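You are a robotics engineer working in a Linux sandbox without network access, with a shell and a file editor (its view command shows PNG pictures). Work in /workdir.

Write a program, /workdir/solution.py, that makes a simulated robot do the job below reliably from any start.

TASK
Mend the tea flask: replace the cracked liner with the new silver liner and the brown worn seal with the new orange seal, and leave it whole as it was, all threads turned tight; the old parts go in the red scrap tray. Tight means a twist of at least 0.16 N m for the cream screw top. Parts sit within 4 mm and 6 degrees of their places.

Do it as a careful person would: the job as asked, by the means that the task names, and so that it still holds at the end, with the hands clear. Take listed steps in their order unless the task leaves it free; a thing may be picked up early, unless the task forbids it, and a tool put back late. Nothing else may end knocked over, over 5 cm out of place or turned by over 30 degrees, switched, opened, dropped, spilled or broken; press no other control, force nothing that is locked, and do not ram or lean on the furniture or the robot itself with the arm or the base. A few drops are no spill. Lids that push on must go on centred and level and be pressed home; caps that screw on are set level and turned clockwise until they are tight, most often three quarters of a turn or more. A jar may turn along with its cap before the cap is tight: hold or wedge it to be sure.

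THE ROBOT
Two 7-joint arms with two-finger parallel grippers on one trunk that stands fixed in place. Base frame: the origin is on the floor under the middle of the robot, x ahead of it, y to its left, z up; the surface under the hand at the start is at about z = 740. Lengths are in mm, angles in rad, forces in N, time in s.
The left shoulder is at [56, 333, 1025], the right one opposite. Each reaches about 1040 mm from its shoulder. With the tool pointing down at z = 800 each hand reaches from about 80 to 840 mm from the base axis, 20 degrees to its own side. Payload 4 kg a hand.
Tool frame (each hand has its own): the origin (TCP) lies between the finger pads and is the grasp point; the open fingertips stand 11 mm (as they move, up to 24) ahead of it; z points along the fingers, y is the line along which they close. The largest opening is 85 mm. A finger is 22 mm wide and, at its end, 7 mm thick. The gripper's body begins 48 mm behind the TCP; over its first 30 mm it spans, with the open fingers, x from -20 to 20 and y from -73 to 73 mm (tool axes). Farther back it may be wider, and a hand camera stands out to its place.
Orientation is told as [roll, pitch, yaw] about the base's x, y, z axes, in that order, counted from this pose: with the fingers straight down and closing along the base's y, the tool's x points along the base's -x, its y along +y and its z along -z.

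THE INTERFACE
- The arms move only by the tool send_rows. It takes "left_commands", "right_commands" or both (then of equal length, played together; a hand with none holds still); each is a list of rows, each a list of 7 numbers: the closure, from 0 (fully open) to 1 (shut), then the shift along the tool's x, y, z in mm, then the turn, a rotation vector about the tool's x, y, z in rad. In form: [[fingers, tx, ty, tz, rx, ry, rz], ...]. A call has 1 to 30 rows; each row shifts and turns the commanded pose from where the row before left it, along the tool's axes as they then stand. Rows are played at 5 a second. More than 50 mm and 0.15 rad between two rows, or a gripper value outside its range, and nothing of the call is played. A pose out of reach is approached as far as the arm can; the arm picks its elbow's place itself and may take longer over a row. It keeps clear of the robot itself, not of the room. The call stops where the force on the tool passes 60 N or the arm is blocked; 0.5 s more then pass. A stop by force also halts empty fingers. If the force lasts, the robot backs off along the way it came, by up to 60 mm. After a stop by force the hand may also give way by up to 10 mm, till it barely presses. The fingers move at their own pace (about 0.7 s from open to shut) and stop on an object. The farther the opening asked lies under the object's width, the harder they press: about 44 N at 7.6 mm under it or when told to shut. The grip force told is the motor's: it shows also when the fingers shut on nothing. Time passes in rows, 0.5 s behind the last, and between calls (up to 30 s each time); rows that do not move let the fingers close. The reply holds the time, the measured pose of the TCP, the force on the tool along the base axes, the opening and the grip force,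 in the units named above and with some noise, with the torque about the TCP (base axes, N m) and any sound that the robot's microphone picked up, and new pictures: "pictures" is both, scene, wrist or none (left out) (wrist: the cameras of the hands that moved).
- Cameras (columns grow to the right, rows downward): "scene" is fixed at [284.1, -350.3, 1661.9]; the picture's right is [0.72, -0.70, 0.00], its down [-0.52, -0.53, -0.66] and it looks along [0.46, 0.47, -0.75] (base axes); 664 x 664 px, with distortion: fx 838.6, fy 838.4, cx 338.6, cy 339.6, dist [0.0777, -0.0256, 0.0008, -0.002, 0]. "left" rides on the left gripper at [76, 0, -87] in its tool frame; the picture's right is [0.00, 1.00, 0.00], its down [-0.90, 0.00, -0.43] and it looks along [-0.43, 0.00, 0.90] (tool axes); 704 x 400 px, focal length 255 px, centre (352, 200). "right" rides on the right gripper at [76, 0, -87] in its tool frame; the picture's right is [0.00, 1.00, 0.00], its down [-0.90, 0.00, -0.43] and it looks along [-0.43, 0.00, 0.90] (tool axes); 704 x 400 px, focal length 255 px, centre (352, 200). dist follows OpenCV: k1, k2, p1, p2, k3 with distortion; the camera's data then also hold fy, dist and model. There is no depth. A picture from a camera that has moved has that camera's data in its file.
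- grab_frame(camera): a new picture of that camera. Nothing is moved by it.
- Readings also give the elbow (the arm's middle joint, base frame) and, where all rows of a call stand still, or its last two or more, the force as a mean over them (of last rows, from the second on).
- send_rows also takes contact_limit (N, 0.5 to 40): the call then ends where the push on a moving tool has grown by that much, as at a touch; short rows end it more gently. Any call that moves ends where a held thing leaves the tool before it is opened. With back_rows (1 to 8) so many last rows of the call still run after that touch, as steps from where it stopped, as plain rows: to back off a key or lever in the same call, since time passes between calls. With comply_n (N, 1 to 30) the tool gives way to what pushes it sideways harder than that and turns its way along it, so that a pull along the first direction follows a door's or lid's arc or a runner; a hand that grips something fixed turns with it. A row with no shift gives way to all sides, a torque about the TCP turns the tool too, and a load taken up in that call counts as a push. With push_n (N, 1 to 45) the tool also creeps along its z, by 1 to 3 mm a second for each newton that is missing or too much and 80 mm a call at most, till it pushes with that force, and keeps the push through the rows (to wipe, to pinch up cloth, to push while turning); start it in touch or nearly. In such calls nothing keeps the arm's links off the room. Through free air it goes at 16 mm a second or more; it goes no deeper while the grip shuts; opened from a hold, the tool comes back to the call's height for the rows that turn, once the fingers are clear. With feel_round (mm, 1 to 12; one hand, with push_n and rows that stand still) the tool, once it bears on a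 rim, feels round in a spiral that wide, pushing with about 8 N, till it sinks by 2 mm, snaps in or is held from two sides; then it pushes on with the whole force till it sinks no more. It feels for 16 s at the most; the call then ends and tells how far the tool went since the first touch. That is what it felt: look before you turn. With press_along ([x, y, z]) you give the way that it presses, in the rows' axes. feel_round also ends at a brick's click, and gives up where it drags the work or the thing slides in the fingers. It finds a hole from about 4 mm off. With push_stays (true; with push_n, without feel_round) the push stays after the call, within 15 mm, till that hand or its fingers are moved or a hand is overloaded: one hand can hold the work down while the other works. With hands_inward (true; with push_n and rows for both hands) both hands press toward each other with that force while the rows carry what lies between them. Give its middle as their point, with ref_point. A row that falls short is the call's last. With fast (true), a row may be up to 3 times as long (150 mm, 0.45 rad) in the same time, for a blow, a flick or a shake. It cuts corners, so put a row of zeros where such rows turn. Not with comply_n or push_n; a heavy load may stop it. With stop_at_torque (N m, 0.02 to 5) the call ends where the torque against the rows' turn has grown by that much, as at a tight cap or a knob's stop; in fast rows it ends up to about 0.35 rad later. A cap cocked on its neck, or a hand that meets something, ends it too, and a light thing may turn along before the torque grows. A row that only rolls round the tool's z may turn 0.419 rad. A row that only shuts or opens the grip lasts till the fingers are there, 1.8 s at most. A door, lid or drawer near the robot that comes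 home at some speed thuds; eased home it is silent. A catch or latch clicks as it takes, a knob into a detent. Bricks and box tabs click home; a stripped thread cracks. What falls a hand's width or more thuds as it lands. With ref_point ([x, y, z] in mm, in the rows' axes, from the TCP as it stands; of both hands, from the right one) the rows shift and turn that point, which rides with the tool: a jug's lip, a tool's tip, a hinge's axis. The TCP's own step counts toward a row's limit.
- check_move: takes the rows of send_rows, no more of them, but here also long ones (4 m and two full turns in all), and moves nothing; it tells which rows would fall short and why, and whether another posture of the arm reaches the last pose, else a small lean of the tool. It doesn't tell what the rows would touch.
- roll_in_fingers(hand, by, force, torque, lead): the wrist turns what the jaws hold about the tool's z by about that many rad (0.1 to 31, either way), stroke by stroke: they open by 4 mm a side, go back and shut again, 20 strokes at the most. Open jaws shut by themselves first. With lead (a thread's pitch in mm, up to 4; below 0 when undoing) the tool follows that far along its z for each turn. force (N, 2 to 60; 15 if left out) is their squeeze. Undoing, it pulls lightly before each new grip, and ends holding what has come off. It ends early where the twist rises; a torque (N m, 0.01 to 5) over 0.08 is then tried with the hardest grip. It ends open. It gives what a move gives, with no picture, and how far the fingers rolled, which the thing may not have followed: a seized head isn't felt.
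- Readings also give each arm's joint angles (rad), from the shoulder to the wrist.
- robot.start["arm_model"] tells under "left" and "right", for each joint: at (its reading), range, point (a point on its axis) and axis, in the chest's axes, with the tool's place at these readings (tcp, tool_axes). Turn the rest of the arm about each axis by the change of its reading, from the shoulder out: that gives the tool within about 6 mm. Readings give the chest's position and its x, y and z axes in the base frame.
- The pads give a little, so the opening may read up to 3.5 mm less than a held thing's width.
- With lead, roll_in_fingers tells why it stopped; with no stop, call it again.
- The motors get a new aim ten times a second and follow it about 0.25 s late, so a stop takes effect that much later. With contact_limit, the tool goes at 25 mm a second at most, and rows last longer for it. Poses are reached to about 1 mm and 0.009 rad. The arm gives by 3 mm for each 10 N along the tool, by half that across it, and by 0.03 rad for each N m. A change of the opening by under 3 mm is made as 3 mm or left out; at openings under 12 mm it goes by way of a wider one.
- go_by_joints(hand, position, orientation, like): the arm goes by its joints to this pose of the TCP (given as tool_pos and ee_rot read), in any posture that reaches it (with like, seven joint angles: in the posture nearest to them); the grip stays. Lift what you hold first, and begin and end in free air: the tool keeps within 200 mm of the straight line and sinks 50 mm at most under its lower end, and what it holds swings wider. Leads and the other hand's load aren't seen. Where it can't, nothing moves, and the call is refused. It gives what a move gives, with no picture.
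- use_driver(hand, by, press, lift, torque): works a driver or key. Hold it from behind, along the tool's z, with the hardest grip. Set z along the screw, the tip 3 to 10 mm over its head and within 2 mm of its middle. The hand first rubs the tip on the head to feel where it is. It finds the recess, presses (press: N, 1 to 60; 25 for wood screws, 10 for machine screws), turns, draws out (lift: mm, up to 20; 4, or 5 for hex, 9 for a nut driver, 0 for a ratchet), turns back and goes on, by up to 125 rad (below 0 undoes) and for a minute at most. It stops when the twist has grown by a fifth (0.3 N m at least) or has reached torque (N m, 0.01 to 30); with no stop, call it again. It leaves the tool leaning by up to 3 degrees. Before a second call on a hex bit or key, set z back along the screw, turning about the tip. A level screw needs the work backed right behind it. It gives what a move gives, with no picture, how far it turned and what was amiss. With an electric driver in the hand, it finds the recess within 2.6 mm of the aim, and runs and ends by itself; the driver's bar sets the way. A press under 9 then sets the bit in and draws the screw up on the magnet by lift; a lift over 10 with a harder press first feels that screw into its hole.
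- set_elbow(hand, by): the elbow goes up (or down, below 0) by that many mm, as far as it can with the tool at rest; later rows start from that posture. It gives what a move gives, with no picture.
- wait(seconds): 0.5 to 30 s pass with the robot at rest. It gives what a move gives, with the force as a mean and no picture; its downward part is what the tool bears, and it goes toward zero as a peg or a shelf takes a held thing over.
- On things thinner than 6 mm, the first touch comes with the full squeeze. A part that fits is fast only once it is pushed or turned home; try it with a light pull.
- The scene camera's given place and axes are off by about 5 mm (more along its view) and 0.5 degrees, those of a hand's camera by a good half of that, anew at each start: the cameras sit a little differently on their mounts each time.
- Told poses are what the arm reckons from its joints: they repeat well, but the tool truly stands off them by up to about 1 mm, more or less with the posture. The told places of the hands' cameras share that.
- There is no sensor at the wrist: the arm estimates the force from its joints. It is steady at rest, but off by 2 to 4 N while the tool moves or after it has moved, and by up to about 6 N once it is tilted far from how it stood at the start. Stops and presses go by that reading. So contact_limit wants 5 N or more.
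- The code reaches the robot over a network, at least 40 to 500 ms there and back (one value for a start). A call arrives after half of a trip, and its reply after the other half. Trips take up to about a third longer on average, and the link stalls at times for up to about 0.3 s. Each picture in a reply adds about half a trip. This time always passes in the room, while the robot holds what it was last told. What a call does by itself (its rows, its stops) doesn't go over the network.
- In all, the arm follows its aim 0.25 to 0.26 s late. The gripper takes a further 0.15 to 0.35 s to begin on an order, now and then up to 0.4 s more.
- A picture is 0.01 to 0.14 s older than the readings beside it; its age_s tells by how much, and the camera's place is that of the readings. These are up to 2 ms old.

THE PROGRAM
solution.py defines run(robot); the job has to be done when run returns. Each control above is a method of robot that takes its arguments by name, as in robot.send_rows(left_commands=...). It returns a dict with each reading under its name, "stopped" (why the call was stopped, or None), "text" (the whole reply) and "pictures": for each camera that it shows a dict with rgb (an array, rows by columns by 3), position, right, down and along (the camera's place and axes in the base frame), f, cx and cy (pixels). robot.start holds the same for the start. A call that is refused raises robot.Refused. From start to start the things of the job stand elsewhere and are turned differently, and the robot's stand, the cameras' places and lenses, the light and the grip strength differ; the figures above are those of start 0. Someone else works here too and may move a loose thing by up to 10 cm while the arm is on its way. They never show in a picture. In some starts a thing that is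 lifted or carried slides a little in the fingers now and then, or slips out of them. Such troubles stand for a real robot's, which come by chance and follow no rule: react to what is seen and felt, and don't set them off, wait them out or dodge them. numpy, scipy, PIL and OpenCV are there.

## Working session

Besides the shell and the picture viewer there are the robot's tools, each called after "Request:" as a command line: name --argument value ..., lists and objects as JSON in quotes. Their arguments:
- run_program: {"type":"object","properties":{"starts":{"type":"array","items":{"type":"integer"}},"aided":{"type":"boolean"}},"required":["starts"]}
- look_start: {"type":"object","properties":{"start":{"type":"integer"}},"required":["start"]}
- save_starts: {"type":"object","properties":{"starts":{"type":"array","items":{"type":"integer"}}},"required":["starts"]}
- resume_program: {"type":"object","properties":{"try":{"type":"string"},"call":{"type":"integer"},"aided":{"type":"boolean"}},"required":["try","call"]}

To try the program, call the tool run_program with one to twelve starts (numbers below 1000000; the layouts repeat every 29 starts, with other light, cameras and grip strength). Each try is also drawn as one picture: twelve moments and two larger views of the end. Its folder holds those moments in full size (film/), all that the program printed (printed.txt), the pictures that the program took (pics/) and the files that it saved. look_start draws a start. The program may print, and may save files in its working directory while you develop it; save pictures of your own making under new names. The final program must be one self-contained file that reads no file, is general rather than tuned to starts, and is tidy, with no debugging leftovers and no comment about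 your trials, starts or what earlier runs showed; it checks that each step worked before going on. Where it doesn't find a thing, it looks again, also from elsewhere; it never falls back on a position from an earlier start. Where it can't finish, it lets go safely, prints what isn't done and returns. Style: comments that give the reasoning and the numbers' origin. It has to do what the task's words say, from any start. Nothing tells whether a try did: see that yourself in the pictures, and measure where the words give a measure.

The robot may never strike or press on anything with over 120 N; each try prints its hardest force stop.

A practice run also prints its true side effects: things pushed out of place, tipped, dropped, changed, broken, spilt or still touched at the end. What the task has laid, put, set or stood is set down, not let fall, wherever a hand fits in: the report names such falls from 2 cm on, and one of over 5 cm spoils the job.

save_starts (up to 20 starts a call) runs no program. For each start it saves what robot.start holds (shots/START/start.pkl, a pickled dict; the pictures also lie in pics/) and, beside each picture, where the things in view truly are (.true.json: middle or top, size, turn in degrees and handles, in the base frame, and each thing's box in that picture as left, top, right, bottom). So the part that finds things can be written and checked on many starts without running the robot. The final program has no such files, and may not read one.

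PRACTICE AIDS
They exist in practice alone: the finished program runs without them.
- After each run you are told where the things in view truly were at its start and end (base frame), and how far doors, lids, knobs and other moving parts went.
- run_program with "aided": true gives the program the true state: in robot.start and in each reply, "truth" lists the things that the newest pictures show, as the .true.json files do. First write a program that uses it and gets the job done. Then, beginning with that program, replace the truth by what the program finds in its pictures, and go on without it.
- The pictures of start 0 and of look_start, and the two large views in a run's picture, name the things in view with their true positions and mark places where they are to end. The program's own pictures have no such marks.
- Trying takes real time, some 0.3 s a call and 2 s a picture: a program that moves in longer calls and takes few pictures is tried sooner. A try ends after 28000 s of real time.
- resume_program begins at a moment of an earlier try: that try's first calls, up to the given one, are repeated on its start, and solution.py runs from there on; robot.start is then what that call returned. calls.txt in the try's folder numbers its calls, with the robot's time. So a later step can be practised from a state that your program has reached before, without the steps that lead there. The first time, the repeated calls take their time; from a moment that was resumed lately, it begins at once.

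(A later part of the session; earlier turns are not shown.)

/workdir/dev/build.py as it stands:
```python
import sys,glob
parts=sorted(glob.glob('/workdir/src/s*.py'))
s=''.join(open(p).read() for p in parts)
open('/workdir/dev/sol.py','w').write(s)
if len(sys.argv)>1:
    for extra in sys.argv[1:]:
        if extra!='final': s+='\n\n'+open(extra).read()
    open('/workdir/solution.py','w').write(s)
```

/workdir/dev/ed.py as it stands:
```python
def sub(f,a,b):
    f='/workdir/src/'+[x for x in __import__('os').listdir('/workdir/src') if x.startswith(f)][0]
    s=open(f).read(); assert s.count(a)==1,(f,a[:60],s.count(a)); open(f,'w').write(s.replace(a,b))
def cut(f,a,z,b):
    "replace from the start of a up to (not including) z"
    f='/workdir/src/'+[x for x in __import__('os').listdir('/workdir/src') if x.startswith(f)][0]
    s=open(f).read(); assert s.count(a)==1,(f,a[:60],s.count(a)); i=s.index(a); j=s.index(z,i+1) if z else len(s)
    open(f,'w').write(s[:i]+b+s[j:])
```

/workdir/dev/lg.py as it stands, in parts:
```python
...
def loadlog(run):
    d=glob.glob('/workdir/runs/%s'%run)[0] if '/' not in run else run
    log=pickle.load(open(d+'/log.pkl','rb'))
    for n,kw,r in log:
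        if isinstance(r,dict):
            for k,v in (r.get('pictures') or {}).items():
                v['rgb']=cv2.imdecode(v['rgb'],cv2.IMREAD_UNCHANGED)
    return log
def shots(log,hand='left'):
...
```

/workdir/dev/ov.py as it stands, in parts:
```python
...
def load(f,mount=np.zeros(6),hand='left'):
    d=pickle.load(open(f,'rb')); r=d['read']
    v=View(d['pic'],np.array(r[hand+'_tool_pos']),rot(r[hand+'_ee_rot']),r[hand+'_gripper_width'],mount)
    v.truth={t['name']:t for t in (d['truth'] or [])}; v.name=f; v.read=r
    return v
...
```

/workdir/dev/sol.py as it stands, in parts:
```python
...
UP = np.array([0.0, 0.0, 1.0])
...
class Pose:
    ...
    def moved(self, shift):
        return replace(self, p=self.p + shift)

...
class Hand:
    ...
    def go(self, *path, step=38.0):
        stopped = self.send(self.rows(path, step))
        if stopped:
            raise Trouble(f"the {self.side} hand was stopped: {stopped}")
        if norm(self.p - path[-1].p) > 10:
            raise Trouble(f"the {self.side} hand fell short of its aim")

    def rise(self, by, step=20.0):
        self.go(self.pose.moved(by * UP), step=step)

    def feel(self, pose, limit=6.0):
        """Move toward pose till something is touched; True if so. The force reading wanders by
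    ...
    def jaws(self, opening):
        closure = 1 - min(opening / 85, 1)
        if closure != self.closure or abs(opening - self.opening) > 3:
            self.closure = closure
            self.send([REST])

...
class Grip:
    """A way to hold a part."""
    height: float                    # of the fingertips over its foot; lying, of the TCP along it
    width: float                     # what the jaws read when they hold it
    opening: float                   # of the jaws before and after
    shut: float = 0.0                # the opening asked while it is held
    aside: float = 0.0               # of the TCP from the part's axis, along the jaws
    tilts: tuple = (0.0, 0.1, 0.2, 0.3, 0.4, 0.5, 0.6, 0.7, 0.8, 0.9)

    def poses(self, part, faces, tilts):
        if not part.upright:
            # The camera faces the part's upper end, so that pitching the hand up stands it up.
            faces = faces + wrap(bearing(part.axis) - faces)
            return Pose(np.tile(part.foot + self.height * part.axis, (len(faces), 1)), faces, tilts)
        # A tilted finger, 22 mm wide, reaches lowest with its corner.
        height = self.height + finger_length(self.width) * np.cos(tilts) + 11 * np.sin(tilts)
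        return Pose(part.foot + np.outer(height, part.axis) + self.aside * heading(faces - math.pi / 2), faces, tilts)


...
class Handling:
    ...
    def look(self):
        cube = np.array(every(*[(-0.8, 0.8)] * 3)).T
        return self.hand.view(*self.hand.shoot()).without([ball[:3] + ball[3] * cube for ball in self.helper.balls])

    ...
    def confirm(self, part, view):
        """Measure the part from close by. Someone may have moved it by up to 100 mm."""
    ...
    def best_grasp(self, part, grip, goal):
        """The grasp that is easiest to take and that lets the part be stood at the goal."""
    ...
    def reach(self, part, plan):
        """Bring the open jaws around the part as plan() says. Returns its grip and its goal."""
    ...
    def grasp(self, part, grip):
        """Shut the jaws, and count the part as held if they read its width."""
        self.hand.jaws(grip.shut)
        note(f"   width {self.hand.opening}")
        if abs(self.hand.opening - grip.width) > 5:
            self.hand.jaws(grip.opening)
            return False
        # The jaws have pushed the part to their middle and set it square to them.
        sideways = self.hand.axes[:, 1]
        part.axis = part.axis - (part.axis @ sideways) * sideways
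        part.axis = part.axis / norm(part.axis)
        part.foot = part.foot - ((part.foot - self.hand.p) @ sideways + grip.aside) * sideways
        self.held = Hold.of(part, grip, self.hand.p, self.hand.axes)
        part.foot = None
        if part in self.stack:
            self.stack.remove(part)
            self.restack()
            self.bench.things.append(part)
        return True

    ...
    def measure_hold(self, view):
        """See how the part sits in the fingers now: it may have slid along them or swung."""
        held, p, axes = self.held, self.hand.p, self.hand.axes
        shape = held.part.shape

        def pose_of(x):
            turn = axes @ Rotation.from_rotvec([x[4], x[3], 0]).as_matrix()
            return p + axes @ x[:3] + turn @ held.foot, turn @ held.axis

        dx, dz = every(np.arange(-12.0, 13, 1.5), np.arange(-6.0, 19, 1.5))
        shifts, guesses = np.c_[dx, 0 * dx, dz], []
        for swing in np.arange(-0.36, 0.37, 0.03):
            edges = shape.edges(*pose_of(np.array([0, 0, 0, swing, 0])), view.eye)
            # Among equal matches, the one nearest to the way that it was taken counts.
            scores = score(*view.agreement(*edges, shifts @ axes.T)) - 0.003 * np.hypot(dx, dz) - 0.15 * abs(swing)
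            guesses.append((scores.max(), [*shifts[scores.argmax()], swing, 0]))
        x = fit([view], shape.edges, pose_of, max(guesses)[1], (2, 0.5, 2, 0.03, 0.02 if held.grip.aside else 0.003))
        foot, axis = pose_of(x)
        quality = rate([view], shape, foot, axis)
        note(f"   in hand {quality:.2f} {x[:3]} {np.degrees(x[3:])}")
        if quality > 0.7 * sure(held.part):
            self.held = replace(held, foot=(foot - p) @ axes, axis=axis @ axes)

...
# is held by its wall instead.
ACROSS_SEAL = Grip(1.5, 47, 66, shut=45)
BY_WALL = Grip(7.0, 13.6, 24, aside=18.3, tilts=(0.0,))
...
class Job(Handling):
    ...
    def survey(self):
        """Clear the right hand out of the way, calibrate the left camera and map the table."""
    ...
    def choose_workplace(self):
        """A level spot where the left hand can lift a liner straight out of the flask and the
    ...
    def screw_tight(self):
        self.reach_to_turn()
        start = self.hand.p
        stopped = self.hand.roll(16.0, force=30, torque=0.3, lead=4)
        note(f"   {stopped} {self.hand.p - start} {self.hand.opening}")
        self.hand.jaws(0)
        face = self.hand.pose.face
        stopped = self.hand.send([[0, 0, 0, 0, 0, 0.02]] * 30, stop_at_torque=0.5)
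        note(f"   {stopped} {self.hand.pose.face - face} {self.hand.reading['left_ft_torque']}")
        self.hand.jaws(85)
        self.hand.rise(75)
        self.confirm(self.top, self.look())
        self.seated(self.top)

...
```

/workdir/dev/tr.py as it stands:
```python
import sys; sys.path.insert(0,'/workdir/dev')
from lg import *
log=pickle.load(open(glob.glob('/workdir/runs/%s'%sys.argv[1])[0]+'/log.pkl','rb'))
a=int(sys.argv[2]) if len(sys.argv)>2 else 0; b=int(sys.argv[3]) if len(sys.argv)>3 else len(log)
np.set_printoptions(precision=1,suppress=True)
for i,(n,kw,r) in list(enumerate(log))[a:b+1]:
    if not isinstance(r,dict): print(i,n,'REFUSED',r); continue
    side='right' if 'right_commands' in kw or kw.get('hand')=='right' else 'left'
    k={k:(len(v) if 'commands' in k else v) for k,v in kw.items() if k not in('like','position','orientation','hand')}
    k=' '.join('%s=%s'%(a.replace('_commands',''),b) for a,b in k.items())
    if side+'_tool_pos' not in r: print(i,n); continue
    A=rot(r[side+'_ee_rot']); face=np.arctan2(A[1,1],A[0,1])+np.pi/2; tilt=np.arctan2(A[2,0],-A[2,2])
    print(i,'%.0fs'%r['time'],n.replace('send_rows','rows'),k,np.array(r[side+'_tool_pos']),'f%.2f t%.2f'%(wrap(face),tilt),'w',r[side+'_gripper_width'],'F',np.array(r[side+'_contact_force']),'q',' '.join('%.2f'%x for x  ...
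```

```bash
cd /workdir; python3 - <<'E'
import sys; sys.path.insert(0,'/workdir/dev')
from lg import *
for run,a,b in (('030_start3',116,121),('030_start0',72,190)):
    log=pickle.load(open('/workdir/runs/%s/log.pkl'%run,'rb'))
    for i in range(a,b):
        n,kw,r=log[i]
        if 'left_gripper_width' in r and r['left_gripper_width']<55 and 'contact_limit' not in kw: print(run,i,r['left_tool_pos'],r['left_gripper_width'],r['left_grip_force'],(r['stopped'] or '')[:60])
        for t in r.get('truth') or []:
            if 'worn' in t['name'] and run=='030_start0': print('    truth',i,t['centre'],t['tilt'],t['size'])
E
python3 dev/layouts.py | cut -c1-200 | head -32
```

```text
030_start3 118 [515.2, 425.9, 773.7] 45.2 1.0 
030_start3 119 [514.7, 426.4, 793.7] 44.8 0.0 
030_start3 120 [597.5, -212.0, 790.4] 44.8 0.1 
030_start0 72 [548.4, 542.2, 812.0] 24.1 0.0 
    truth 72 [538.0, 562.0, 747.0] 0 [51.0, 51.0, 14.0]
    truth 73 [538.0, 562.0, 747.0] 0 [51.0, 51.0, 14.0]
    truth 74 [538.0, 562.0, 747.0] 0 [51.0, 51.0, 14.0]
    truth 75 [538.0, 562.0, 747.0] 0 [51.0, 51.0, 14.0]
    truth 76 [538.0, 562.0, 747.0] 0 [51.0, 51.0, 14.0]
    truth 77 [538.0, 562.0, 747.0] 0 [51.0, 51.0, 14.0]
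    truth 78 [538.0, 562.0, 747.0] 0 [51.0, 51.0, 14.0]
030_start0 79 [537.0, 561.9, 764.3] 46.0 1.4 
    truth 79 [538.0, 562.0, 747.0] 0 [51.0, 51.0, 14.0]
030_start0 80 [536.9, 562.6, 783.4] 46.4 1.0 
    truth 80 [539.0, 563.0, 758.0] 0 [51.0, 51.0, 14.0]
030_start0 81 [664.0, -90.9, 793.8] 45.6 0.1 
    truth 81 [538.0, 563.0, 747.0] 0 [51.0, 51.0, 14.0]
030_start0 83 [663.2, -91.7, 794.2] 45.6 0.0 
    truth 93 [538.0, 563.0, 747.0] 0 [51.0, 51.0, 14.0]
    truth 94 [538.0, 563.0, 747.0] 0 [51.0, 51.0, 14.0]
    truth 95 [538.0, 563.0, 747.0] 0 [51.0, 51.0, 14.0]
    truth 96 [538.0, 563.0, 747.0] 0 [51.0, 51.0, 14.0]
    truth 97 [538.0, 563.0, 747.0] 0 [51.0, 51.0, 14.0]
    truth 98 [538.0, 563.0, 747.0] 0 [51.0, 51.0, 14.0]
    truth 99 [538.0, 563.0, 747.0] 0 [51.0, 51.0, 14.0]
    truth 100 [538.0, 563.0, 747.0] 0 [51.0, 51.0, 14.0]
    truth 101 [538.0, 563.0, 747.0] 0 [51.0, 51.0, 14.0]
    truth 102 [538.0, 563.0, 747.0] 0 [51.0, 51.0, 14.0]
030_start0 103 [538.0, 563.1, 764.7] 46.0 0.6 
    truth 103 [539.0, 563.0, 747.0] 0 [51.0, 51.0, 14.0]
030_start0 104 [538.0, 562.6, 784.6] 45.6 0.8 
    truth 104 [539.0, 563.0, 761.0] 0 [51.0, 51.0, 14.0]
030_start0 105 [644.1, -91.3, 800.5] 45.2 0.0 
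    truth 105 [551.0, 446.0, 747.0] 0 [51.0, 51.0, 14.0]
030_start0 107 [645.5, -90.9, 800.4] 45.2 0.1 
    truth 117 [551.0, 446.0, 747.0] 0 [51.0, 51.0, 14.0]
    truth 118 [551.0, 446.0, 747.0] 0 [51.0, 51.0, 14.0]
    truth 119 [551.0, 446.0, 747.0] 0 [51.0, 51.0, 14.0]
    truth 120 [551.0, 446.0, 747.0] 0 [51.0, 51.0, 14.0]
    truth 121 [551.0, 446.0, 747.0] 0 [51.0, 51.0, 14.0]
    truth 122 [551.0, 446.0, 747.0] 0 [51.0, 51.0, 14.0]
    truth 123 [551.0, 446.0, 747.0] 0 [51.0, 51.0, 14.0]
    truth 124 [551.0, 446.0, 747.0] 0 [51.0, 51.0, 14.0]
    truth 125 [551.0, 446.0, 747.0] 0 [51.0, 51.0, 14.0]
    truth 126 [551.0, 446.0, 747.0] 0 [51.0, 51.0, 14.0]
    truth 127 [551.0, 446.0, 747.0] 0 [51.0, 51.0, 14.0]
030_start0 128 [551.3, 448.1, 768.1] 46.0 1.3 
    truth 128 [552.0, 446.0, 747.0] 0 [51.0, 51.0, 14.0]
030_start0 129 [550.9, 447.3, 785.3] 46.0 0.3 
    truth 129 [552.0, 446.0, 758.0] 0 [51.0, 51.0, 14.0]
030_start0 130 [735.7, -58.4, 796.9] 45.6 0.1 
    truth 130 [552.0, 446.0, 747.0] 0 [51.0, 51.0, 14.0]
030_start0 132 [735.5, -58.3, 797.9] 45.6 0.1 
    truth 140 [552.0, 446.0, 747.0] 0 [51.0, 51.0, 14.0]
    truth 141 [552.0, 446.0, 747.0] 0 [51.0, 51.0, 14.0]
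    truth 142 [552.0, 446.0, 747.0] 0 [51.0, 51.0, 14.0]
    truth 143 [552.0, 446.0, 747.0] 0 [51.0, 51.0, 14.0]
    truth 144 [552.0, 446.0, 747.0] 0 [51.0, 51.0, 14.0]
    truth 145 [552.0, 446.0, 747.0] 0 [51.0, 51.0, 14.0]
    truth 146 [552.0, 446.0, 747.0] 0 [51.0, 51.0, 14.0]
    truth 147 [552.0, 446.0, 747.0] 0 [51.0, 51.0, 14.0]
    truth 148 [552.0, 446.0, 747.0] 0 [51.0, 51.0, 14.0]
    truth 149 [552.0, 446.0, 747.0] 0 [51.0, 51.0, 14.0]
    truth 150 [552.0, 446.0, 747.0] 0 [51.0, 51.0, 14.0]
    truth 151 [552.0, 446.0, 747.0] 0 [51.0, 51.0, 14.0]
030_start0 152 [552.6, 447.7, 768.6] 43.9 2.6 
    truth 152 [553.0, 447.0, 747.0] 0 [51.0, 51.0, 14.0]
030_start0 153 [551.9, 446.4, 786.1] 43.6 1.2 
    truth 153 [552.0, 445.0, 758.0] 0 [51.0, 51.0, 14.0]
030_start0 154 [735.8, -58.6, 799.1] 46.4 0.0 
    truth 154 [552.0, 445.0, 747.0] 0 [51.0, 51.0, 14.0]
030_start0 156 [736.4, -58.0, 799.7] 46.4 0.1 
    truth 164 [552.0, 445.0, 747.0] 0 [51.0, 51.0, 14.0]
    truth 165 [552.0, 445.0, 747.0] 0 [51.0, 51.0, 14.0]
    truth 166 [552.0, 445.0, 747.0] 0 [51.0, 51.0, 14.0]
    truth 167 [552.0, 445.0, 747.0] 0 [51.0, 51.0, 14.0]
    truth 168 [552.0, 445.0, 747.0] 0 [51.0, 51.0, 14.0]
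    truth 169 [552.0, 445.0, 747.0] 0 [51.0, 51.0, 14.0]
    truth 170 [552.0, 445.0, 747.0] 0 [51.0, 51.0, 14.0]
    truth 171 [552.0, 445.0, 747.0] 0 [51.0, 51.0, 14.0]
    truth 172 [552.0, 445.0, 747.0] 0 [51.0, 51.0, 14.0]
    truth 173 [552.0, 445.0, 747.0] 0 [51.0, 51.0, 14.0]
    truth 174 [552.0, 445.0, 747.0] 0 [51.0, 51.0, 14.0]
    truth 175 [552.0, 445.0, 747.0] 0 [51.0, 51.0, 14.0]
030_start0 176 [551.8, 446.3, 768.2] 45.6 0.8 stopped in row 1 (left hand): the held thing left the tool; 
    truth 176 [553.0, 445.0, 747.0] 0 [51.0, 51.0, 14.0]
    truth 177 [552.0, 445.0, 747.0] 0 [51.0, 51.0, 14.0]
    truth 178 [552.0, 445.0, 747.0] 0 [51.0, 51.0, 14.0]
    truth 179 [552.0, 445.0, 747.0] 0 [51.0, 51.0, 14.0]
    truth 180 [552.0, 445.0, 747.0] 0 [51.0, 51.0, 14.0]
    truth 181 [552.0, 445.0, 747.0] 0 [51.0, 51.0, 14.0]
    truth 182 [552.0, 445.0, 747.0] 0 [51.0, 51.0, 14.0]
    truth 183 [552.0, 445.0, 747.0] 0 [51.0, 51.0, 14.0]
    truth 184 [552.0, 445.0, 747.0] 0 [51.0, 51.0, 14.0]
030_start0 185 [553.1, 442.8, 768.3] 45.6 2.5 
    truth 185 [554.0, 443.0, 747.0] 0 [51.0, 51.0, 14.0]
030_start0 186 [552.8, 444.8, 785.6] 44.9 0.5 
    truth 186 [553.0, 446.0, 758.0] 1 [51.0, 51.0, 14.0]
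030_start0 187 [734.8, -75.8, 795.8] 44.9 0.0 
    truth 187 [735.0, -77.0, 768.0] 1 [51.0, 51.0, 14.0]
    truth 188 [735.0, -77.0, 769.0] 1 [51.0, 51.0, 14.0]
030_start0 189 [735.1, -76.2, 801.4] 44.9 1.1 
    truth 189 [737.0, -77.0, 774.0] 4 [51.0, 51.0, 14.0]
0 [668.0, 260.0] -89.0 L ([636.0, 442.0, 829.0], 0, 170.0, [76.0, 76.0, 160.0]) S [703.0, 546.0, 756.0] T ([699.0, -73.0, 753.0], -92.0) [] [431.5, 330.4, 1122.8] [375.0, -27.9, 1095.2]
1 [672.0, 29.0] -95.0 L ([642.0, 198.0, 829.0], 0, 149.0, [76.0, 76.0, 160.0]) S [613.0, 302.0, 756.0] T ([687.0, -203.0, 753.0], -90.0) [] [439.7, 136.7, 1137.3] [343.0, -154.0, 1185.1]
2 [689.0, 371.0] -100.0 L ([555.0, 404.0, 829.0], 0, 47.0, [76.0, 76.0, 160.0]) S [505.0, 618.0, 756.0] T ([634.0, -14.0, 753.0], -90.0) ['red scrap tray'] [334.4, 314.9, 1187.4] [376.2, -4.6, 1094.6]
3 [592.0, 120.0] -40.0 L ([375.0, 359.0, 777.0], 90, 90.0, [76.0, 76.0, 160.0]) S [682.0, 299.0, 756.0] T ([616.0, -232.0, 753.0], -90.0) [] [298.7, 585.9, 1167.6] [341.9, -156.0, 1164.4]
4 [629.0, 34.0] -43.0 L ([647.0, 314.0, 829.0], 0, -143.0, [76.0, 76.0, 160.0]) S [677.0, 183.0, 756.0] T ([654.0, -193.0, 753.0], -90.0) [] [360.1, 108.9, 1184.4] [348.0, -143.1, 1208.3]
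5 [672.0, 277.0] -65.0 L ([757.0, 464.0, 829.0], 0, -121.0, [76.0, 76.0, 160.0]) S [643.0, 478.0, 756.0] T ([691.0, 35.0, 753.0], -124.0) [] [391.0, 378.0, 1147.7] [458.9, -27.4, 1146.3]
6 [664.0, 177.0] -49.0 L ([712.0, 350.0, 829.0], 0, 55.0, [76.0, 76.0, 160.0]) S [712.0, 503.0, 756.0] T ([655.0, -185.0, 753.0], -90.0) [] [386.8, 249.4, 1120.8] [366.2, -85.4, 1169.1]
7 [701.0, 216.0] -50.0 L ([484.0, 454.0, 777.0], 90, 95.0, [76.0, 76.0, 160.0]) S [758.0, 425.0, 756.0] T ([727.0, -144.0, 753.0], -92.0) [] [371.8, 269.1, 1165.2] [365.8, -88.4, 1174.7]
8 [609.0, 190.0] -113.0 L ([592.0, 629.0, 829.0], 0, -81.0, [76.0, 76.0, 160.0]) S [644.0, 501.0, 756.0] T ([613.0, -69.0, 753.0], -94.0) ['red scrap tray'] [395.2, 235.8, 1140.5] [374.0, -45.1, 1133.
9 [607.0, 425.0] -125.0 L ([396.0, 595.0, 778.0], 90, -88.0, [76.0, 76.0, 160.0]) S [632.0, 597.0, 756.0] T ([671.0, 193.0, 753.0], 78.0) ['red scrap tray'] [360.7, 541.7, 1118.2] [452.5, 83.3, 1095.2
10 [597.0, 176.0] -117.0 L ([593.0, 357.0, 829.0], 0, -57.0, [76.0, 76.0, 160.0]) S [588.0, 472.0, 756.0] T ([656.0, -117.0, 753.0], -91.0) [] [315.3, 206.8, 1221.9] [368.0, -77.3, 1178.1]
11 [655.0, 186.0] -71.0 L ([625.0, 360.0, 829.0], 0, -14.0, [76.0, 76.0, 160.0]) S [533.0, 344.0, 756.0] T ([717.0, -226.0, 753.0], -85.0) [] [395.6, 232.9, 1182.8] [446.7, -107.4, 1120.6]
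12 [602.0, 197.0] -98.0 L ([717.0, 460.0, 829.0], 0, -176.0, [76.0, 76.0, 160.0]) S [613.0, 357.0, 756.0] T ([660.0, -186.0, 753.0], -90.0) [] [359.9, 286.3, 1153.9] [362.3, -102.3, 1156.5]
13 [709.0, 409.0] -54.0 L ([772.0, 611.0, 829.0], 0, -140.0, [76.0, 76.0, 160.0]) S [589.0, 490.0, 756.0] T ([640.0, -52.0, 753.0], -97.0) [] [335.7, 426.4, 1175.3] [375.5, 13.8, 1224.4]
14 [675.0, 101.0] -103.0 L ([765.0, 330.0, 829.0], 0, 2.0, [76.0, 76.0, 160.0]) S [659.0, 432.0, 756.0] T ([752.0, -145.0, 753.0], -89.0) [] [399.5, 227.8, 1135.5] [343.1, -154.8, 1172.3]
15 [643.0, 361.0] -66.0 L ([729.0, 569.0, 829.0], 0, 176.0, [76.0, 76.0, 160.0]) S [629.0, 548.0, 756.0] T ([609.0, -98.0, 753.0], -95.0) ['red scrap tray'] [407.1, 359.8, 1119.9] [375.7, -19.6, 1128.
16 [710.0, 150.0] -96.0 L ([640.0, 293.0, 829.0], 0, 72.0, [76.0, 76.0, 160.0]) S [738.0, 274.0, 756.0] T ([705.0, -103.0, 753.0], -90.0) ['red scrap tray'] [387.6, 247.0, 1186.8] [432.2, -154.9, 1095
17 [683.0, 256.0] -91.0 L ([605.0, 419.0, 829.0], 0, -79.0, [76.0, 76.0, 160.0]) S [729.0, 422.0, 756.0] T ([646.0, -91.0, 753.0], -91.0) [] [389.7, 244.5, 1141.8] [370.5, -67.2, 1135.2]
18 [597.0, 324.0] -48.0 L ([716.0, 576.0, 829.0], 0, -6.0, [76.0, 76.0, 160.0]) S [604.0, 608.0, 756.0] T ([677.0, -89.0, 753.0], -89.0) [] [416.8, 348.6, 1137.1] [375.6, -23.3, 1095.1]
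19 [695.0, 146.0] -109.0 L ([688.0, 292.0, 829.0], 0, 40.0, [76.0, 76.0, 160.0]) S [546.0, 501.0, 756.0] T ([693.0, -80.0, 753.0], -87.0) [] [406.4, 214.9, 1139.1] [369.2, -75.8, 1178.6]
20 [669.0, 266.0] -53.0 L ([639.0, 512.0, 829.0], 0, -62.0, [76.0, 76.0, 160.0]) S [647.0, 383.0, 756.0] T ([655.0, -85.0, 753.0], -90.0) [] [406.6, 361.7, 1133.7] [367.9, -76.2, 1176.8]
21 [581.0, 59.0] -106.0 L ([705.0, 423.0, 829.0], 0, -55.0, [76.0, 76.0, 160.0]) S [664.0, 260.0, 756.0] T ([627.0, -220.0, 753.0], -91.0) ['red scrap tray'] [356.9, 118.6, 1156.8] [413.9, -200.4, 113
22 [680.0, 296.0] -68.0 L ([784.0, 482.0, 829.0], 0, 150.0, [76.0, 76.0, 160.0]) S [609.0, 462.0, 756.0] T ([746.0, -95.0, 753.0], -89.0) [] [475.6, 401.9, 1128.3] [371.5, -62.7, 1171.1]
23 [571.0, 205.0] -123.0 L ([620.0, 379.0, 829.0], 0, -141.0, [76.0, 76.0, 160.0]) S [438.0, 383.0, 756.0] T ([573.0, -255.0, 753.0], -90.0) [] [365.3, 279.2, 1206.0] [365.3, -90.2, 1139.0]
24 [659.0, 326.0] -108.0 L ([732.0, 557.0, 829.0], 0, 82.0, [76.0, 76.0, 160.0]) S [558.0, 439.0, 756.0] T ([629.0, -87.0, 753.0], -96.0) [] [317.7, 333.3, 1201.4] [375.2, -18.7, 1223.7]
25 [683.0, 344.0] -60.0 L ([743.0, 529.0, 829.0], 0, 172.0, [76.0, 76.0, 160.0]) S [584.0, 523.0, 756.0] T ([678.0, -85.0, 753.0], -93.0) [] [450.2, 417.4, 1126.4] [372.9, -44.1, 1095.4]
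26 [621.0, 321.0] -101.0 L ([568.0, 477.0, 829.0], 0, -147.0, [76.0, 76.0, 160.0]) S [727.0, 619.0, 756.0] T ([668.0, -86.0, 753.0], -88.0) [] [376.9, 390.7, 1172.0] [376.1, 10.9, 1095.7]
27 [652.0, 287.0] -64.0 L ([677.0, 586.0, 829.0], 0, -152.0, [76.0, 76.0, 160.0]) S [562.0, 452.0, 756.0] T ([719.0, -51.0, 753.0], -88.0) [] [423.1, 340.8, 1117.2] [459.5, -4.9, 1144.3]
28 [702.0, 127.0] -66.0 L ([752.0, 313.0, 829.0], 0, -67.0, [76.0, 76.0, 160.0]) S [657.0, 468.0, 756.0] T ([693.0, -89.0, 753.0], -93.0) ['red scrap tray'] [400.7, 226.0, 1140.9] [442.0, -125.7, 1095
```

```bash
cd /workdir; cat > dev/t_seal.py <<'E'
def run(robot):
    np.set_printoptions(precision=1, suppress=True)
    job = Job(robot); job.survey(); job.choose_workplace()
    h = job.hand
    for shut, tilt in ((36, 0.2), (30, 0.6), (24, 0.3), (0, 0.3)):
        job.new_seal.grip = Grip(1.5, max(shut, 22), 66, shut=shut, tilts=(tilt,))
        grip, goal = job.reach(job.new_seal, lambda: (job.new_seal.grip, job.best_grasp(job.new_seal, job.new_seal.grip, None), None))
        h.jaws(shut); print(shut, tilt, h.opening, h.reading['left_grip_force'])
        p = h.pose
        try:
            h.rise(20, step=7); print('  up', h.opening, h.reading['left_grip_force'])
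            h.go(p.moved(np.array([0, 100, 30])), p.moved(np.array([0, 0, 30]))); print('  moved', h.opening, h.reading['left_grip_force'], [(t['centre'], t['tilt'], t['size']) for t in h.reading['truth'] if 'seal' in t['name']])
            job.look()
            h.go(p.moved(8 * UP)); print(h.feel(p.moved(-10 * UP)), h.p - p.p)
        except Slipped as e: print(e)
        h.jaws(66); h.rise(45)
        job.confirm(job.new_seal, job.look())
E
python3 dev/build.py dev/t_seal.py dev/rec.py
```

```text
(no output)
```

Request:
run_program --starts '[26]' --aided true

```text
start 26: the program ran to its end; ended at 121 s after 65 calls; force stops 0; side effects: none; picture: runs/031_start26/film.png
truly, at the start (base frame, mm): teal tea flask middle [616.0, 297.0, 811.0], turned -101.0 degrees; new silver liner middle [568.0, 477.0, 829.0], turned -147.0 degrees; new orange seal middle [727.0, 619.0, 756.0], turned 82.0 degrees; teal flask cup middle [621.0, 321.0, 947.0], turned -101.0 degrees; cream screw top middle [621.0, 321.0, 903.0], turned -101.0 degrees; scrap top [668.0, -86.0, 753.0], turned -88.0 degrees
truly, at the end (base frame, mm): teal tea flask middle [616.0, 297.0, 811.0], turned -101.0 degrees; new silver liner middle [568.0, 477.0, 829.0], turned -147.0 degrees; new orange seal middle [729.0, 630.0, 754.0], turned 73.0 degrees; teal flask cup middle [621.0, 321.0, 947.0], turned -101.0 degrees; cream screw top middle [621.0, 321.0, 903.0], turned -101.0 degrees; scrap top [668.0, -86.0, 753.0], turned -88.0 degrees; flask leaflet middle [888.0, 505.0, 873.0], turned -88.0 degrees; grey painted board middle [659.0, 219.0, 744.0], turned -88.0 degrees
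   flask 0.70 at [619.1 318.8 748.7] [-0.  0.  1.]
   new seal 0.85 at [724.3 616.6 747.3] [0. 0. 1.]
   new liner 0.43 at [566.5 477.1 749. ] [-0. -0.  1.]
   workplace [440.1  74.8 740. ] -1.57
   new seal 0.86 at [725.4 617.1 748. ] [0. 0. 1.]
36 0.2 35.2 4.3
  up 35.2 3.7
  moved 35.2 2.7 [([726.0, 619.0, 785.0], 0, [51.0, 51.0, 14.0])]
   [20 61s] stopped in row 4 (left hand): the held thing left the tool; the commanded pose is now the measured one
stopped in row 4 (left hand): the held thing left the tool; the commanded pose is now the measured one
   new seal 0.88 at [726.5 617.2 747.6] [0. 0. 1.]
   new seal 0.89 at [727.6 616.4 749.4] [-0.1  0.1  1. ]
30 0.6 31.6 6.1
  up 31.6 5.9
  moved 31.6 6.1 [([727.0, 621.0, 786.0], 8, [51.0, 51.0, 14.0])]
True [ 0.8  0.7 -0.3]
   new seal 0.85 at [726.6 620.5 742.7] [0.  0.2 1. ]
   new seal 0.76 at [725.9 621.8 743.4] [0.1 0.1 1. ]
24 0.3 27.6 15.1
  up 28.1 15.6
  moved 28.1 15.5 [([729.0, 624.0, 785.0], 15, [51.0, 51.0, 14.0])]
True [0.5 0.6 0.6]
   new seal 0.81 at [726.8 624.3 743.2] [0.  0.1 1. ]
   new seal 0.83 at [726.6 624.4 744.8] [0.1 0.1 1. ]
0 0.3 25.2 28.1
  up 25.6 28.7
  moved 25.6 28.7 [([729.0, 629.0, 784.0], 12, [51.0, 51.0, 14.0])]
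True [-0.2  1.   0.6]
   new seal 0.87 at [728.3 627.4 744.9] [-0.   0.2  1. ]
```

```bash
cd /workdir; python3 - <<'E'
import sys; sys.path.insert(0,'/workdir/dev')
from ed import *
sub('s6','Grip(1.5, 47, 66, shut=45)','Grip(1.5, 26, 66)')
sub('s4','''    shut: float = 0.0                # the opening asked while it is held
''','')
sub('s5','self.hand.jaws(grip.shut)','self.hand.jaws(0)')
E
cat > dev/rec.py <<'E'
# ---- development only: record every call and reply
import pickle as _pk, traceback as _tb
def _pack(rep):
    r=dict(rep)
    if r.get('pictures'):
        r['pictures']={k:dict(v,rgb=cv2.imencode('.png',v['rgb'])[1]) for k,v in r['pictures'].items()}
    return r
_notes=open('notes.txt','w')
def note(text):
    _notes.write('[%d %.0fs]%s\n'%(len(REC.log)-1,REC.time,text)); _notes.flush()
_print=print
def print(*a):
    _print('[%d]'%(len(REC.log)-1),*a); note(' >>> '+' '.join(map(str,a)))
class _Rec:
    def __init__(s,robot):
        s._r=robot; s.start=robot.start; s.Refused=robot.Refused; s.log=[('start',{},_pack(robot.start))]; s.truth={}; s.time=0; s._note(robot.start)
    def _note(s,rep):
        s.time=rep.get('time',s.time)
        for t in rep.get('truth') or []: s.truth[t['name']]=t
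    def __getattr__(s,name):
        f=getattr(s._r,name)
        def call(**kw):
            try: rep=f(**kw)
            except s.Refused as e:
                s.log.append((name,kw,e)); print('   REFUSED',name,e); raise
            s.log.append((name,kw,_pack(rep))); s._note(rep)
            for ln in rep['text'].split('\n'):
                if name!='set_elbow' and ('heard' in ln or 'out of reach' in ln or 'left the tool' in ln or 'passe' in ln or 'blocked' in ln): note('   !! '+ln[:150])
            return rep
        return call
_run=run
def run(robot):
    global REC
    REC=_Rec(robot)
    try: _run(REC)
    except Exception as e: print("CRASH",repr(e)," < ".join("%s:%d"%(f.name,f.lineno) for f in _tb.extract_tb(e.__traceback__)[::-1]))
    finally: _pk.dump(REC.log,open('log.pkl','wb'))
E
python3 dev/build.py dev/rec.py; python3 dev/lg.py 031_start26 $(python3 -c "
import sys; sys.path.insert(0,'dev')
from lg import *
print(*[s[4] for s in shots(loadlog('031_start26')) if s[3]<40])")
```

```text
[0, 5, 7, 9, 12, 18, 23, 25, 31, 37, 39, 45, 51, 53, 59, 65]
```

View /tmp/m.png

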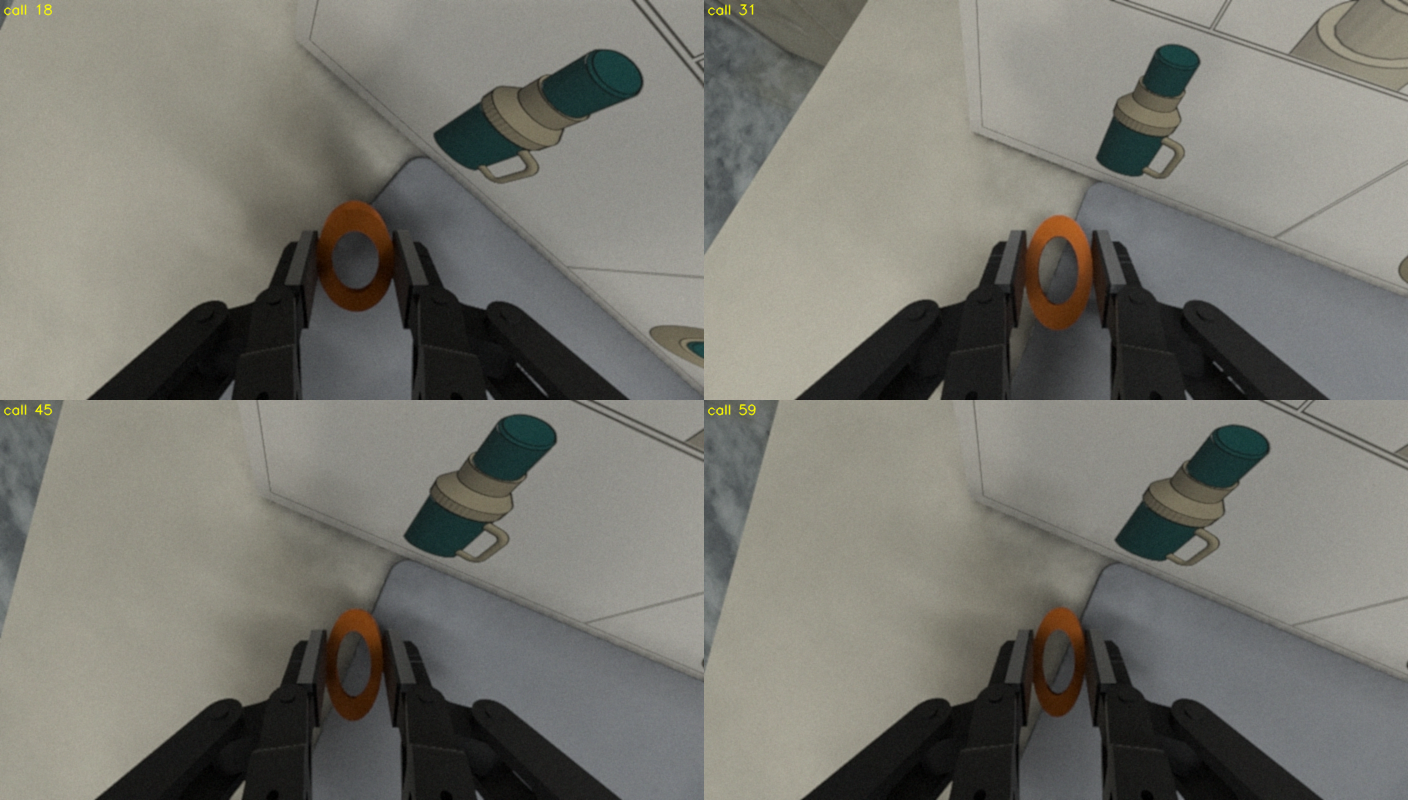

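```bash
cd /workdir; python3 - <<'E'
import sys; sys.path.insert(0,'/workdir/dev')
from ed import *
sub('s6','Grip(1.5, 26, 66)','Grip(1.5, 26, 66, squashes=True)')
sub('s4','''    tilts: tuple = (0.0, 0.1,''','''    squashes: bool = False           # the part loses its shape in this grip
    tilts: tuple = (0.0, 0.1,''')
sub('s5','''        shape = held.part.shape

        def pose_of''','''        shape = held.part.shape
        if held.grip.squashes:
            return

        def pose_of''')
E
python3 dev/build.py dev/rec.py
```

```text
(no output)
```

Request:
run_program --starts '[5,7,8,9,11,14]' --aided true

```text
start 5: the program ran to its end; ended at 541 s after 209 calls; force stops 0; side effects: none; picture: runs/032_start5/film.png
truly, at the start (base frame, mm): teal tea flask middle [682.0, 256.0, 811.0], turned -65.0 degrees; new silver liner middle [757.0, 464.0, 829.0], turned -121.0 degrees; new orange seal middle [643.0, 478.0, 756.0], turned -73.0 degrees; teal flask cup middle [672.0, 277.0, 947.0], turned -65.0 degrees; cream screw top middle [672.0, 277.0, 903.0], turned -65.0 degrees; scrap top [691.0, 35.0, 753.0], turned -124.0 degrees
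truly, at the end (base frame, mm): teal tea flask middle [683.0, 256.0, 811.0], turned -64.0 degrees; teal flask cup middle [674.0, 278.0, 947.0], turned -62.0 degrees; cream screw top middle [673.0, 278.0, 903.0], turned 115.0 degrees; cracked liner middle [635.0, 50.0, 833.0], turned -82.0 degrees; brown worn seal middle [715.0, 39.0, 760.0], turned -150.0 degrees; scrap top [692.0, 34.0, 753.0], turned -124.0 degrees; grey painted board middle [721.0, 144.0, 744.0], turned -90.0 degrees; red scrap tray middle [692.0, 34.0, 764.0], turned -124.0 degrees; flask leaflet middle [958.0, 423.0, 873.0], turned -90.0 degrees
[209] done

start 7: the program ran to its end; ended at 524 s after 242 calls; force stops 0; side effects: fl jacket is still touched; picture: runs/032_start7/film.png
truly, at the start (base frame, mm): teal tea flask middle [717.0, 197.0, 811.0], turned -50.0 degrees; new silver liner middle [484.0, 454.0, 777.0], turned 95.0 degrees; new orange seal middle [758.0, 425.0, 756.0], turned -21.0 degrees; teal flask cup middle [701.0, 216.0, 947.0], turned -50.0 degrees; cream screw top middle [701.0, 216.0, 903.0], turned -50.0 degrees; scrap top [727.0, -144.0, 753.0], turned -92.0 degrees
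truly, at the end (base frame, mm): teal tea flask middle [506.0, 67.0, 803.0], turned -91.0 degrees; new silver liner middle [536.0, 293.0, 820.0], turned 140.0 degrees; black collar middle [664.0, 38.0, 763.0], turned -89.0 degrees; new orange seal middle [758.0, 425.0, 756.0], turned -21.0 degrees; teal flask cup middle [539.0, 439.0, 763.0], turned -21.0 degrees; cream screw top middle [488.0, 589.0, 782.0], turned -32.0 degrees; black stopper middle [488.0, 589.0, 822.0], turned -32.0 degrees; cracked liner middle [663.0, 514.0, 829.0], turned -50.0 degrees; brown worn seal middle [672.0, -161.0, 760.0], turned -101.0 degrees; red scrap tray middle [727.0, -145.0, 764.0], turned -91.0 degrees; grey painted board middle [735.0, 161.0, 744.0], turned -92.0 degrees; flask leaflet middle [979.0, 434.0, 873.0], turned -92.0 degrees
[242] CRASH Trouble("the cracked liner didn't stay where it was put") bring:1394 < scrap:1400 < run:1486 < run:1501 < run:1538

start 8: the program ran to its end; ended at 535 s after 208 calls; force stops 0; side effects: none; picture: runs/032_start8/film.png
truly, at the start (base frame, mm): teal tea flask middle [599.0, 168.0, 811.0], turned -113.0 degrees; new silver liner middle [592.0, 629.0, 829.0], turned -81.0 degrees; new orange seal middle [644.0, 501.0, 756.0], turned 96.0 degrees; teal flask cup middle [609.0, 190.0, 947.0], turned -113.0 degrees; cream screw top middle [609.0, 190.0, 903.0], turned -113.0 degrees; scrap top [613.0, -69.0, 753.0], turned -94.0 degrees; red scrap tray middle [613.0, -69.0, 764.0], turned -94.0 degrees
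truly, at the end (base frame, mm): teal tea flask middle [599.0, 167.0, 811.0], turned -112.0 degrees; teal flask cup middle [608.0, 191.0, 947.0], turned -113.0 degrees; cream screw top middle [608.0, 189.0, 903.0], turned 67.0 degrees; cracked liner middle [556.0, -50.0, 833.0], turned -91.0 degrees; brown worn seal middle [647.0, -55.0, 760.0], turned -156.0 degrees; scrap top [613.0, -69.0, 753.0], turned -94.0 degrees; grey painted board middle [636.0, 235.0, 744.0], turned -94.0 degrees; red scrap tray middle [613.0, -69.0, 764.0], turned -94.0 degrees
[208] done

start 9: the program ran to its end; ended at 664 s after 261 calls; force stops 0; side effects: none; picture: runs/032_start9/film.png
truly, at the start (base frame, mm): teal tea flask middle [593.0, 405.0, 811.0], turned -125.0 degrees; new silver liner middle [396.0, 595.0, 778.0], turned -88.0 degrees; new orange seal middle [632.0, 597.0, 756.0], turned -102.0 degrees; teal flask cup middle [607.0, 425.0, 947.0], turned -125.0 degrees; cream screw top middle [607.0, 425.0, 903.0], turned -125.0 degrees; scrap top [671.0, 193.0, 753.0], turned 78.0 degrees; red scrap tray middle [671.0, 193.0, 764.0], turned 78.0 degrees
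truly, at the end (base frame, mm): teal tea flask middle [593.0, 407.0, 811.0], turned -125.0 degrees; teal flask cup middle [608.0, 426.0, 947.0], turned -159.0 degrees; cream screw top middle [607.0, 427.0, 903.0], turned -127.0 degrees; cracked liner middle [620.0, 220.0, 833.0], turned -64.0 degrees; brown worn seal middle [709.0, 199.0, 760.0], turned -80.0 degrees; scrap top [671.0, 193.0, 753.0], turned 78.0 degrees; grey painted board middle [669.0, 302.0, 744.0], turned -88.0 degrees; red scrap tray middle [671.0, 193.0, 764.0], turned 78.0 degrees; flask leaflet middle [893.0, 592.0, 873.0], turned -88.0 degrees
[172] the new seal has slipped out of the fingers
[261] done

start 11: the program ran to its end; ended at 520 s after 224 calls; force stops 0; side effects: none; picture: runs/032_start11/film.png
truly, at the start (base frame, mm): teal tea flask middle [662.0, 163.0, 811.0], turned -71.0 degrees; new silver liner middle [625.0, 360.0, 829.0], turned -14.0 degrees; new orange seal middle [533.0, 344.0, 756.0], turned -107.0 degrees; teal flask cup middle [655.0, 186.0, 947.0], turned -71.0 degrees; cream screw top middle [655.0, 186.0, 903.0], turned -71.0 degrees; scrap top [717.0, -226.0, 753.0], turned -85.0 degrees
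truly, at the end (base frame, mm): teal tea flask middle [664.0, 162.0, 811.0], turned -73.0 degrees; teal flask cup middle [658.0, 184.0, 947.0], turned -70.0 degrees; cream screw top middle [656.0, 185.0, 903.0], turned 107.0 degrees; cracked liner middle [668.0, -251.0, 833.0], turned -87.0 degrees; brown worn seal middle [720.0, -212.0, 760.0], turned -115.0 degrees; scrap top [718.0, -227.0, 753.0], turned -85.0 degrees; grey painted board middle [692.0, 78.0, 744.0], turned -85.0 degrees; flask leaflet middle [904.0, 377.0, 873.0], turned -85.0 degrees
[224] done

start 14: the program ran to its end; ended at 253 s after 89 calls; force stops 0; side effects: fl jacket is still touched; fl old seal was dropped, not set down; picture: runs/032_start14/film.png
truly, at the start (base frame, mm): teal tea flask middle [670.0, 77.0, 811.0], turned -103.0 degrees; new silver liner middle [765.0, 330.0, 829.0], turned 2.0 degrees; new orange seal middle [659.0, 432.0, 756.0], turned -47.0 degrees; teal flask cup middle [675.0, 101.0, 947.0], turned -103.0 degrees; cream screw top middle [675.0, 101.0, 903.0], turned -103.0 degrees; scrap top [752.0, -145.0, 753.0], turned -89.0 degrees
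truly, at the end (base frame, mm): teal tea flask middle [516.0, 54.0, 802.0], turned -90.0 degrees; new silver liner middle [765.0, 330.0, 829.0], turned 2.0 degrees; black collar middle [516.0, 78.0, 879.0], turned -90.0 degrees; new orange seal middle [659.0, 432.0, 756.0], turned -47.0 degrees; teal flask cup middle [543.0, 283.0, 763.0], turned -87.0 degrees; cream screw top middle [494.0, 428.0, 782.0], turned 134.0 degrees; black stopper middle [494.0, 428.0, 822.0], turned 134.0 degrees; cracked liner middle [516.0, 78.0, 826.0], turned -90.0 degrees; scrap top [752.0, -145.0, 753.0], turned -89.0 degrees; red scrap tray middle [752.0, -145.0, 764.0], turned -89.0 degrees; grey painted board middle [744.0, 160.0, 744.0], turned -88.0 degrees
[89] CRASH Trouble('the worn seal is nowhere to be seen') search:1085 < bring:1391 < scrap:1400 < run:1484 < run:1501 < run:1538
```

```bash
cd /workdir; tail -n 12 runs/032_start14/notes.txt | cut -c1-150; python3 dev/tr.py 032_start14 59 76 | cut -c1-110; echo; grep -n -B3 -A14 "slipped" runs/032_start9/notes.txt | cut -c1-140; grep -h '!!' runs/032_start*/notes.txt | cut -c1-170
```

```text
[57 190s]   screw top 0.54 at [493.6 428.1 740.4] [-0. -0.  1.]
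[60 196s]   flask 0.66 at [515.7  78.6 740.6] [ 0. -0.  1.]
[60 196s]   worn seal 0.67 at [515.8  78.2 897.3] [ 0. -0.  1.]
[63 201s]   width 14.1
[66 206s]   in hand 0.67 [ 0.5  0.2 -0.4] [-0.   0.3]
[69 211s]   landed True [ 0.2 -0.4  1.3]
[72 214s]   worn seal 0.32 at [626.5 256.9 749.7] [-0. -0.  1.]
[75 218s]   worn seal 0.31 at [546.2 373.6 740. ] [-0. -0.  1.]
[81 232s]   worn seal 0.17 at [425.4 720.5 739.4] [-0. -0.  1.]
[86 247s]   !! heard: thud
[89 252s]   worn seal 0.03 at [ 343.4 -338.4  739.2] [-0.  0.  1.]
[89 252s] >>> CRASH Trouble('the worn seal is nowhere to be seen') search:1085 < bring:1391 < scrap:1400 < run:1484 < run:1501 < run:1538
59 196s rows left=17 [505.6  62.6 968.2] f-0.51 t-0.00 w 23.9 F [0.1 0.  1.7] q 0.53 0.56 -0.03 1.35 0.02 1.24
60 grab_frame
61 198s rows left=2 [506.6  61.  948.7] f-0.50 t-0.00 w 23.9 F [0.2 0.  0.1] q 0.52 0.58 -0.03 1.38 0.01 1.19 
62 200s rows left=6 contact_limit=6.0 [507.4  62.4 927.9] f-0.51 t-0.00 w 23.9 F [-0.2 -0.5  0.1] q 0.52 0.60 
63 201s rows left=1 [507.4  62.4 927.9] f-0.51 t-0.00 w 14.1 F [-0.2  0.2  0.7] q 0.52 0.60 -0.03 1.42 0.02 1.
64 203s rows left=4 [507.4  62.4 948.5] f-0.51 t0.01 w 14.1 F [0.7 1.7 1.7] q 0.52 0.58 -0.03 1.39 0.01 1.17 -
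65 206s rows left=12 [638.8 215.4 799.2] f-0.16 t0.01 w 14.1 F [1.1 0.4 0.5] q 0.24 0.90 0.08 1.28 -0.07 0.96 
66 grab_frame
67 208s rows left=2 [639.  213.6 799.4] f-0.16 t0.01 w 14.1 F [-0.3  0.7 -0.4] q 0.24 0.89 0.08 1.28 -0.08 0.9
68 210s rows left=9 contact_limit=6.0 [639.2 214.1 780.5] f-0.16 t0.01 w 14.1 F [-0.1 -0.1 -1.7] q 0.23 0.92 0
69 211s rows left=8 contact_limit=6.0 [639.2 214.  780.5] f-0.16 t0.01 w 14.1 F [ 0.7 -0.5 -1.4] q 0.23 0.92 0
70 212s rows left=1 [639.3 214.  780.4] f-0.16 t0.01 w 23.9 F [ 0.7 -0.4 -1.6] q 0.23 0.92 0.07 1.29 -0.08 0.9
71 214s rows left=5 [638.6 214.2 821.9] f-0.17 t0.01 w 23.9 F [ 1.8  1.3 -0.5] q 0.24 0.87 0.08 1.26 -0.07 1.0
72 grab_frame
73 216s rows left=1 [638.5 214.2 821.5] f-0.17 t0.01 w 85.3 F [ 1.7  1.4 -0.5] q 0.24 0.87 0.08 1.26 -0.07 1.0
74 218s rows left=8 [ 642.7  231.9 1010.6] f-0.17 t0.20 w 85.3 F [0.2 0.5 0.5] q 0.21 0.56 0.08 1.24 -0.05 1.1
75 grab_frame
76 223s rows left=17 [ 538.6  559.4 1110.5] f0.00 t0.45 w 85.3 F [ 0.7 -1.2  2.6] q -0.52 0.24 0.10 1.47 -0.31

62-[166 435s]   new seal 0.93 at [631.2 596.7 749.1] [0. 0. 1.]
63-[169 440s]   width 13.5
64-[172 446s]   !! stopped in row 11 (left hand): the held thing left the tool; the commanded pose is now the measured one
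65:[172 446s] >>> the new seal has slipped out of the fingers
66-[176 452s]   new seal 0.92 at [515.4 372.4 744.2] [ 0.  -0.1  1. ]
67-[176 452s]   off [  90.2  321.2 -152.2] lean 2.9
68-[180 459s]   new seal 0.92 at [516.4 372.7 746.3] [-0.2 -0.   1. ]
69-[183 464s]   width 11.6
70-[187 472s]   in hand 0.55 [-4.2  0.3 -5.4] [10.7  1.2]
71-[190 477s]   landed True [ 0.3 -0.7  5.3]
72-[193 480s]   flask 0.71 at [426.   51.  740.2] [-0. -0.  1.]
73-[193 480s]   new seal 0.87 at [425.6  50.2 896.5] [-0.  0.  1.]
74-[193 480s]   off [-0.4 -0.8  0.3] lean 0.3
75-[197 487s]   pressed [ 1.9 -0.5 -0.5]
76-[202 496s]   screw top 0.53 at [416.8 395.9 740.3] [-0.  0.  1.]
77-[205 503s]   width 65.1
78-[209 512s]   in hand 0.55 [-0.2 -0.1 -0.3] [-0.1 -0. ]
79-[212 518s]   landed True [-0.   0.4  8.5]
[86 247s]   !! heard: thud
[172 446s]   !! stopped in row 11 (left hand): the held thing left the tool; the commanded pose is now the measured one
```

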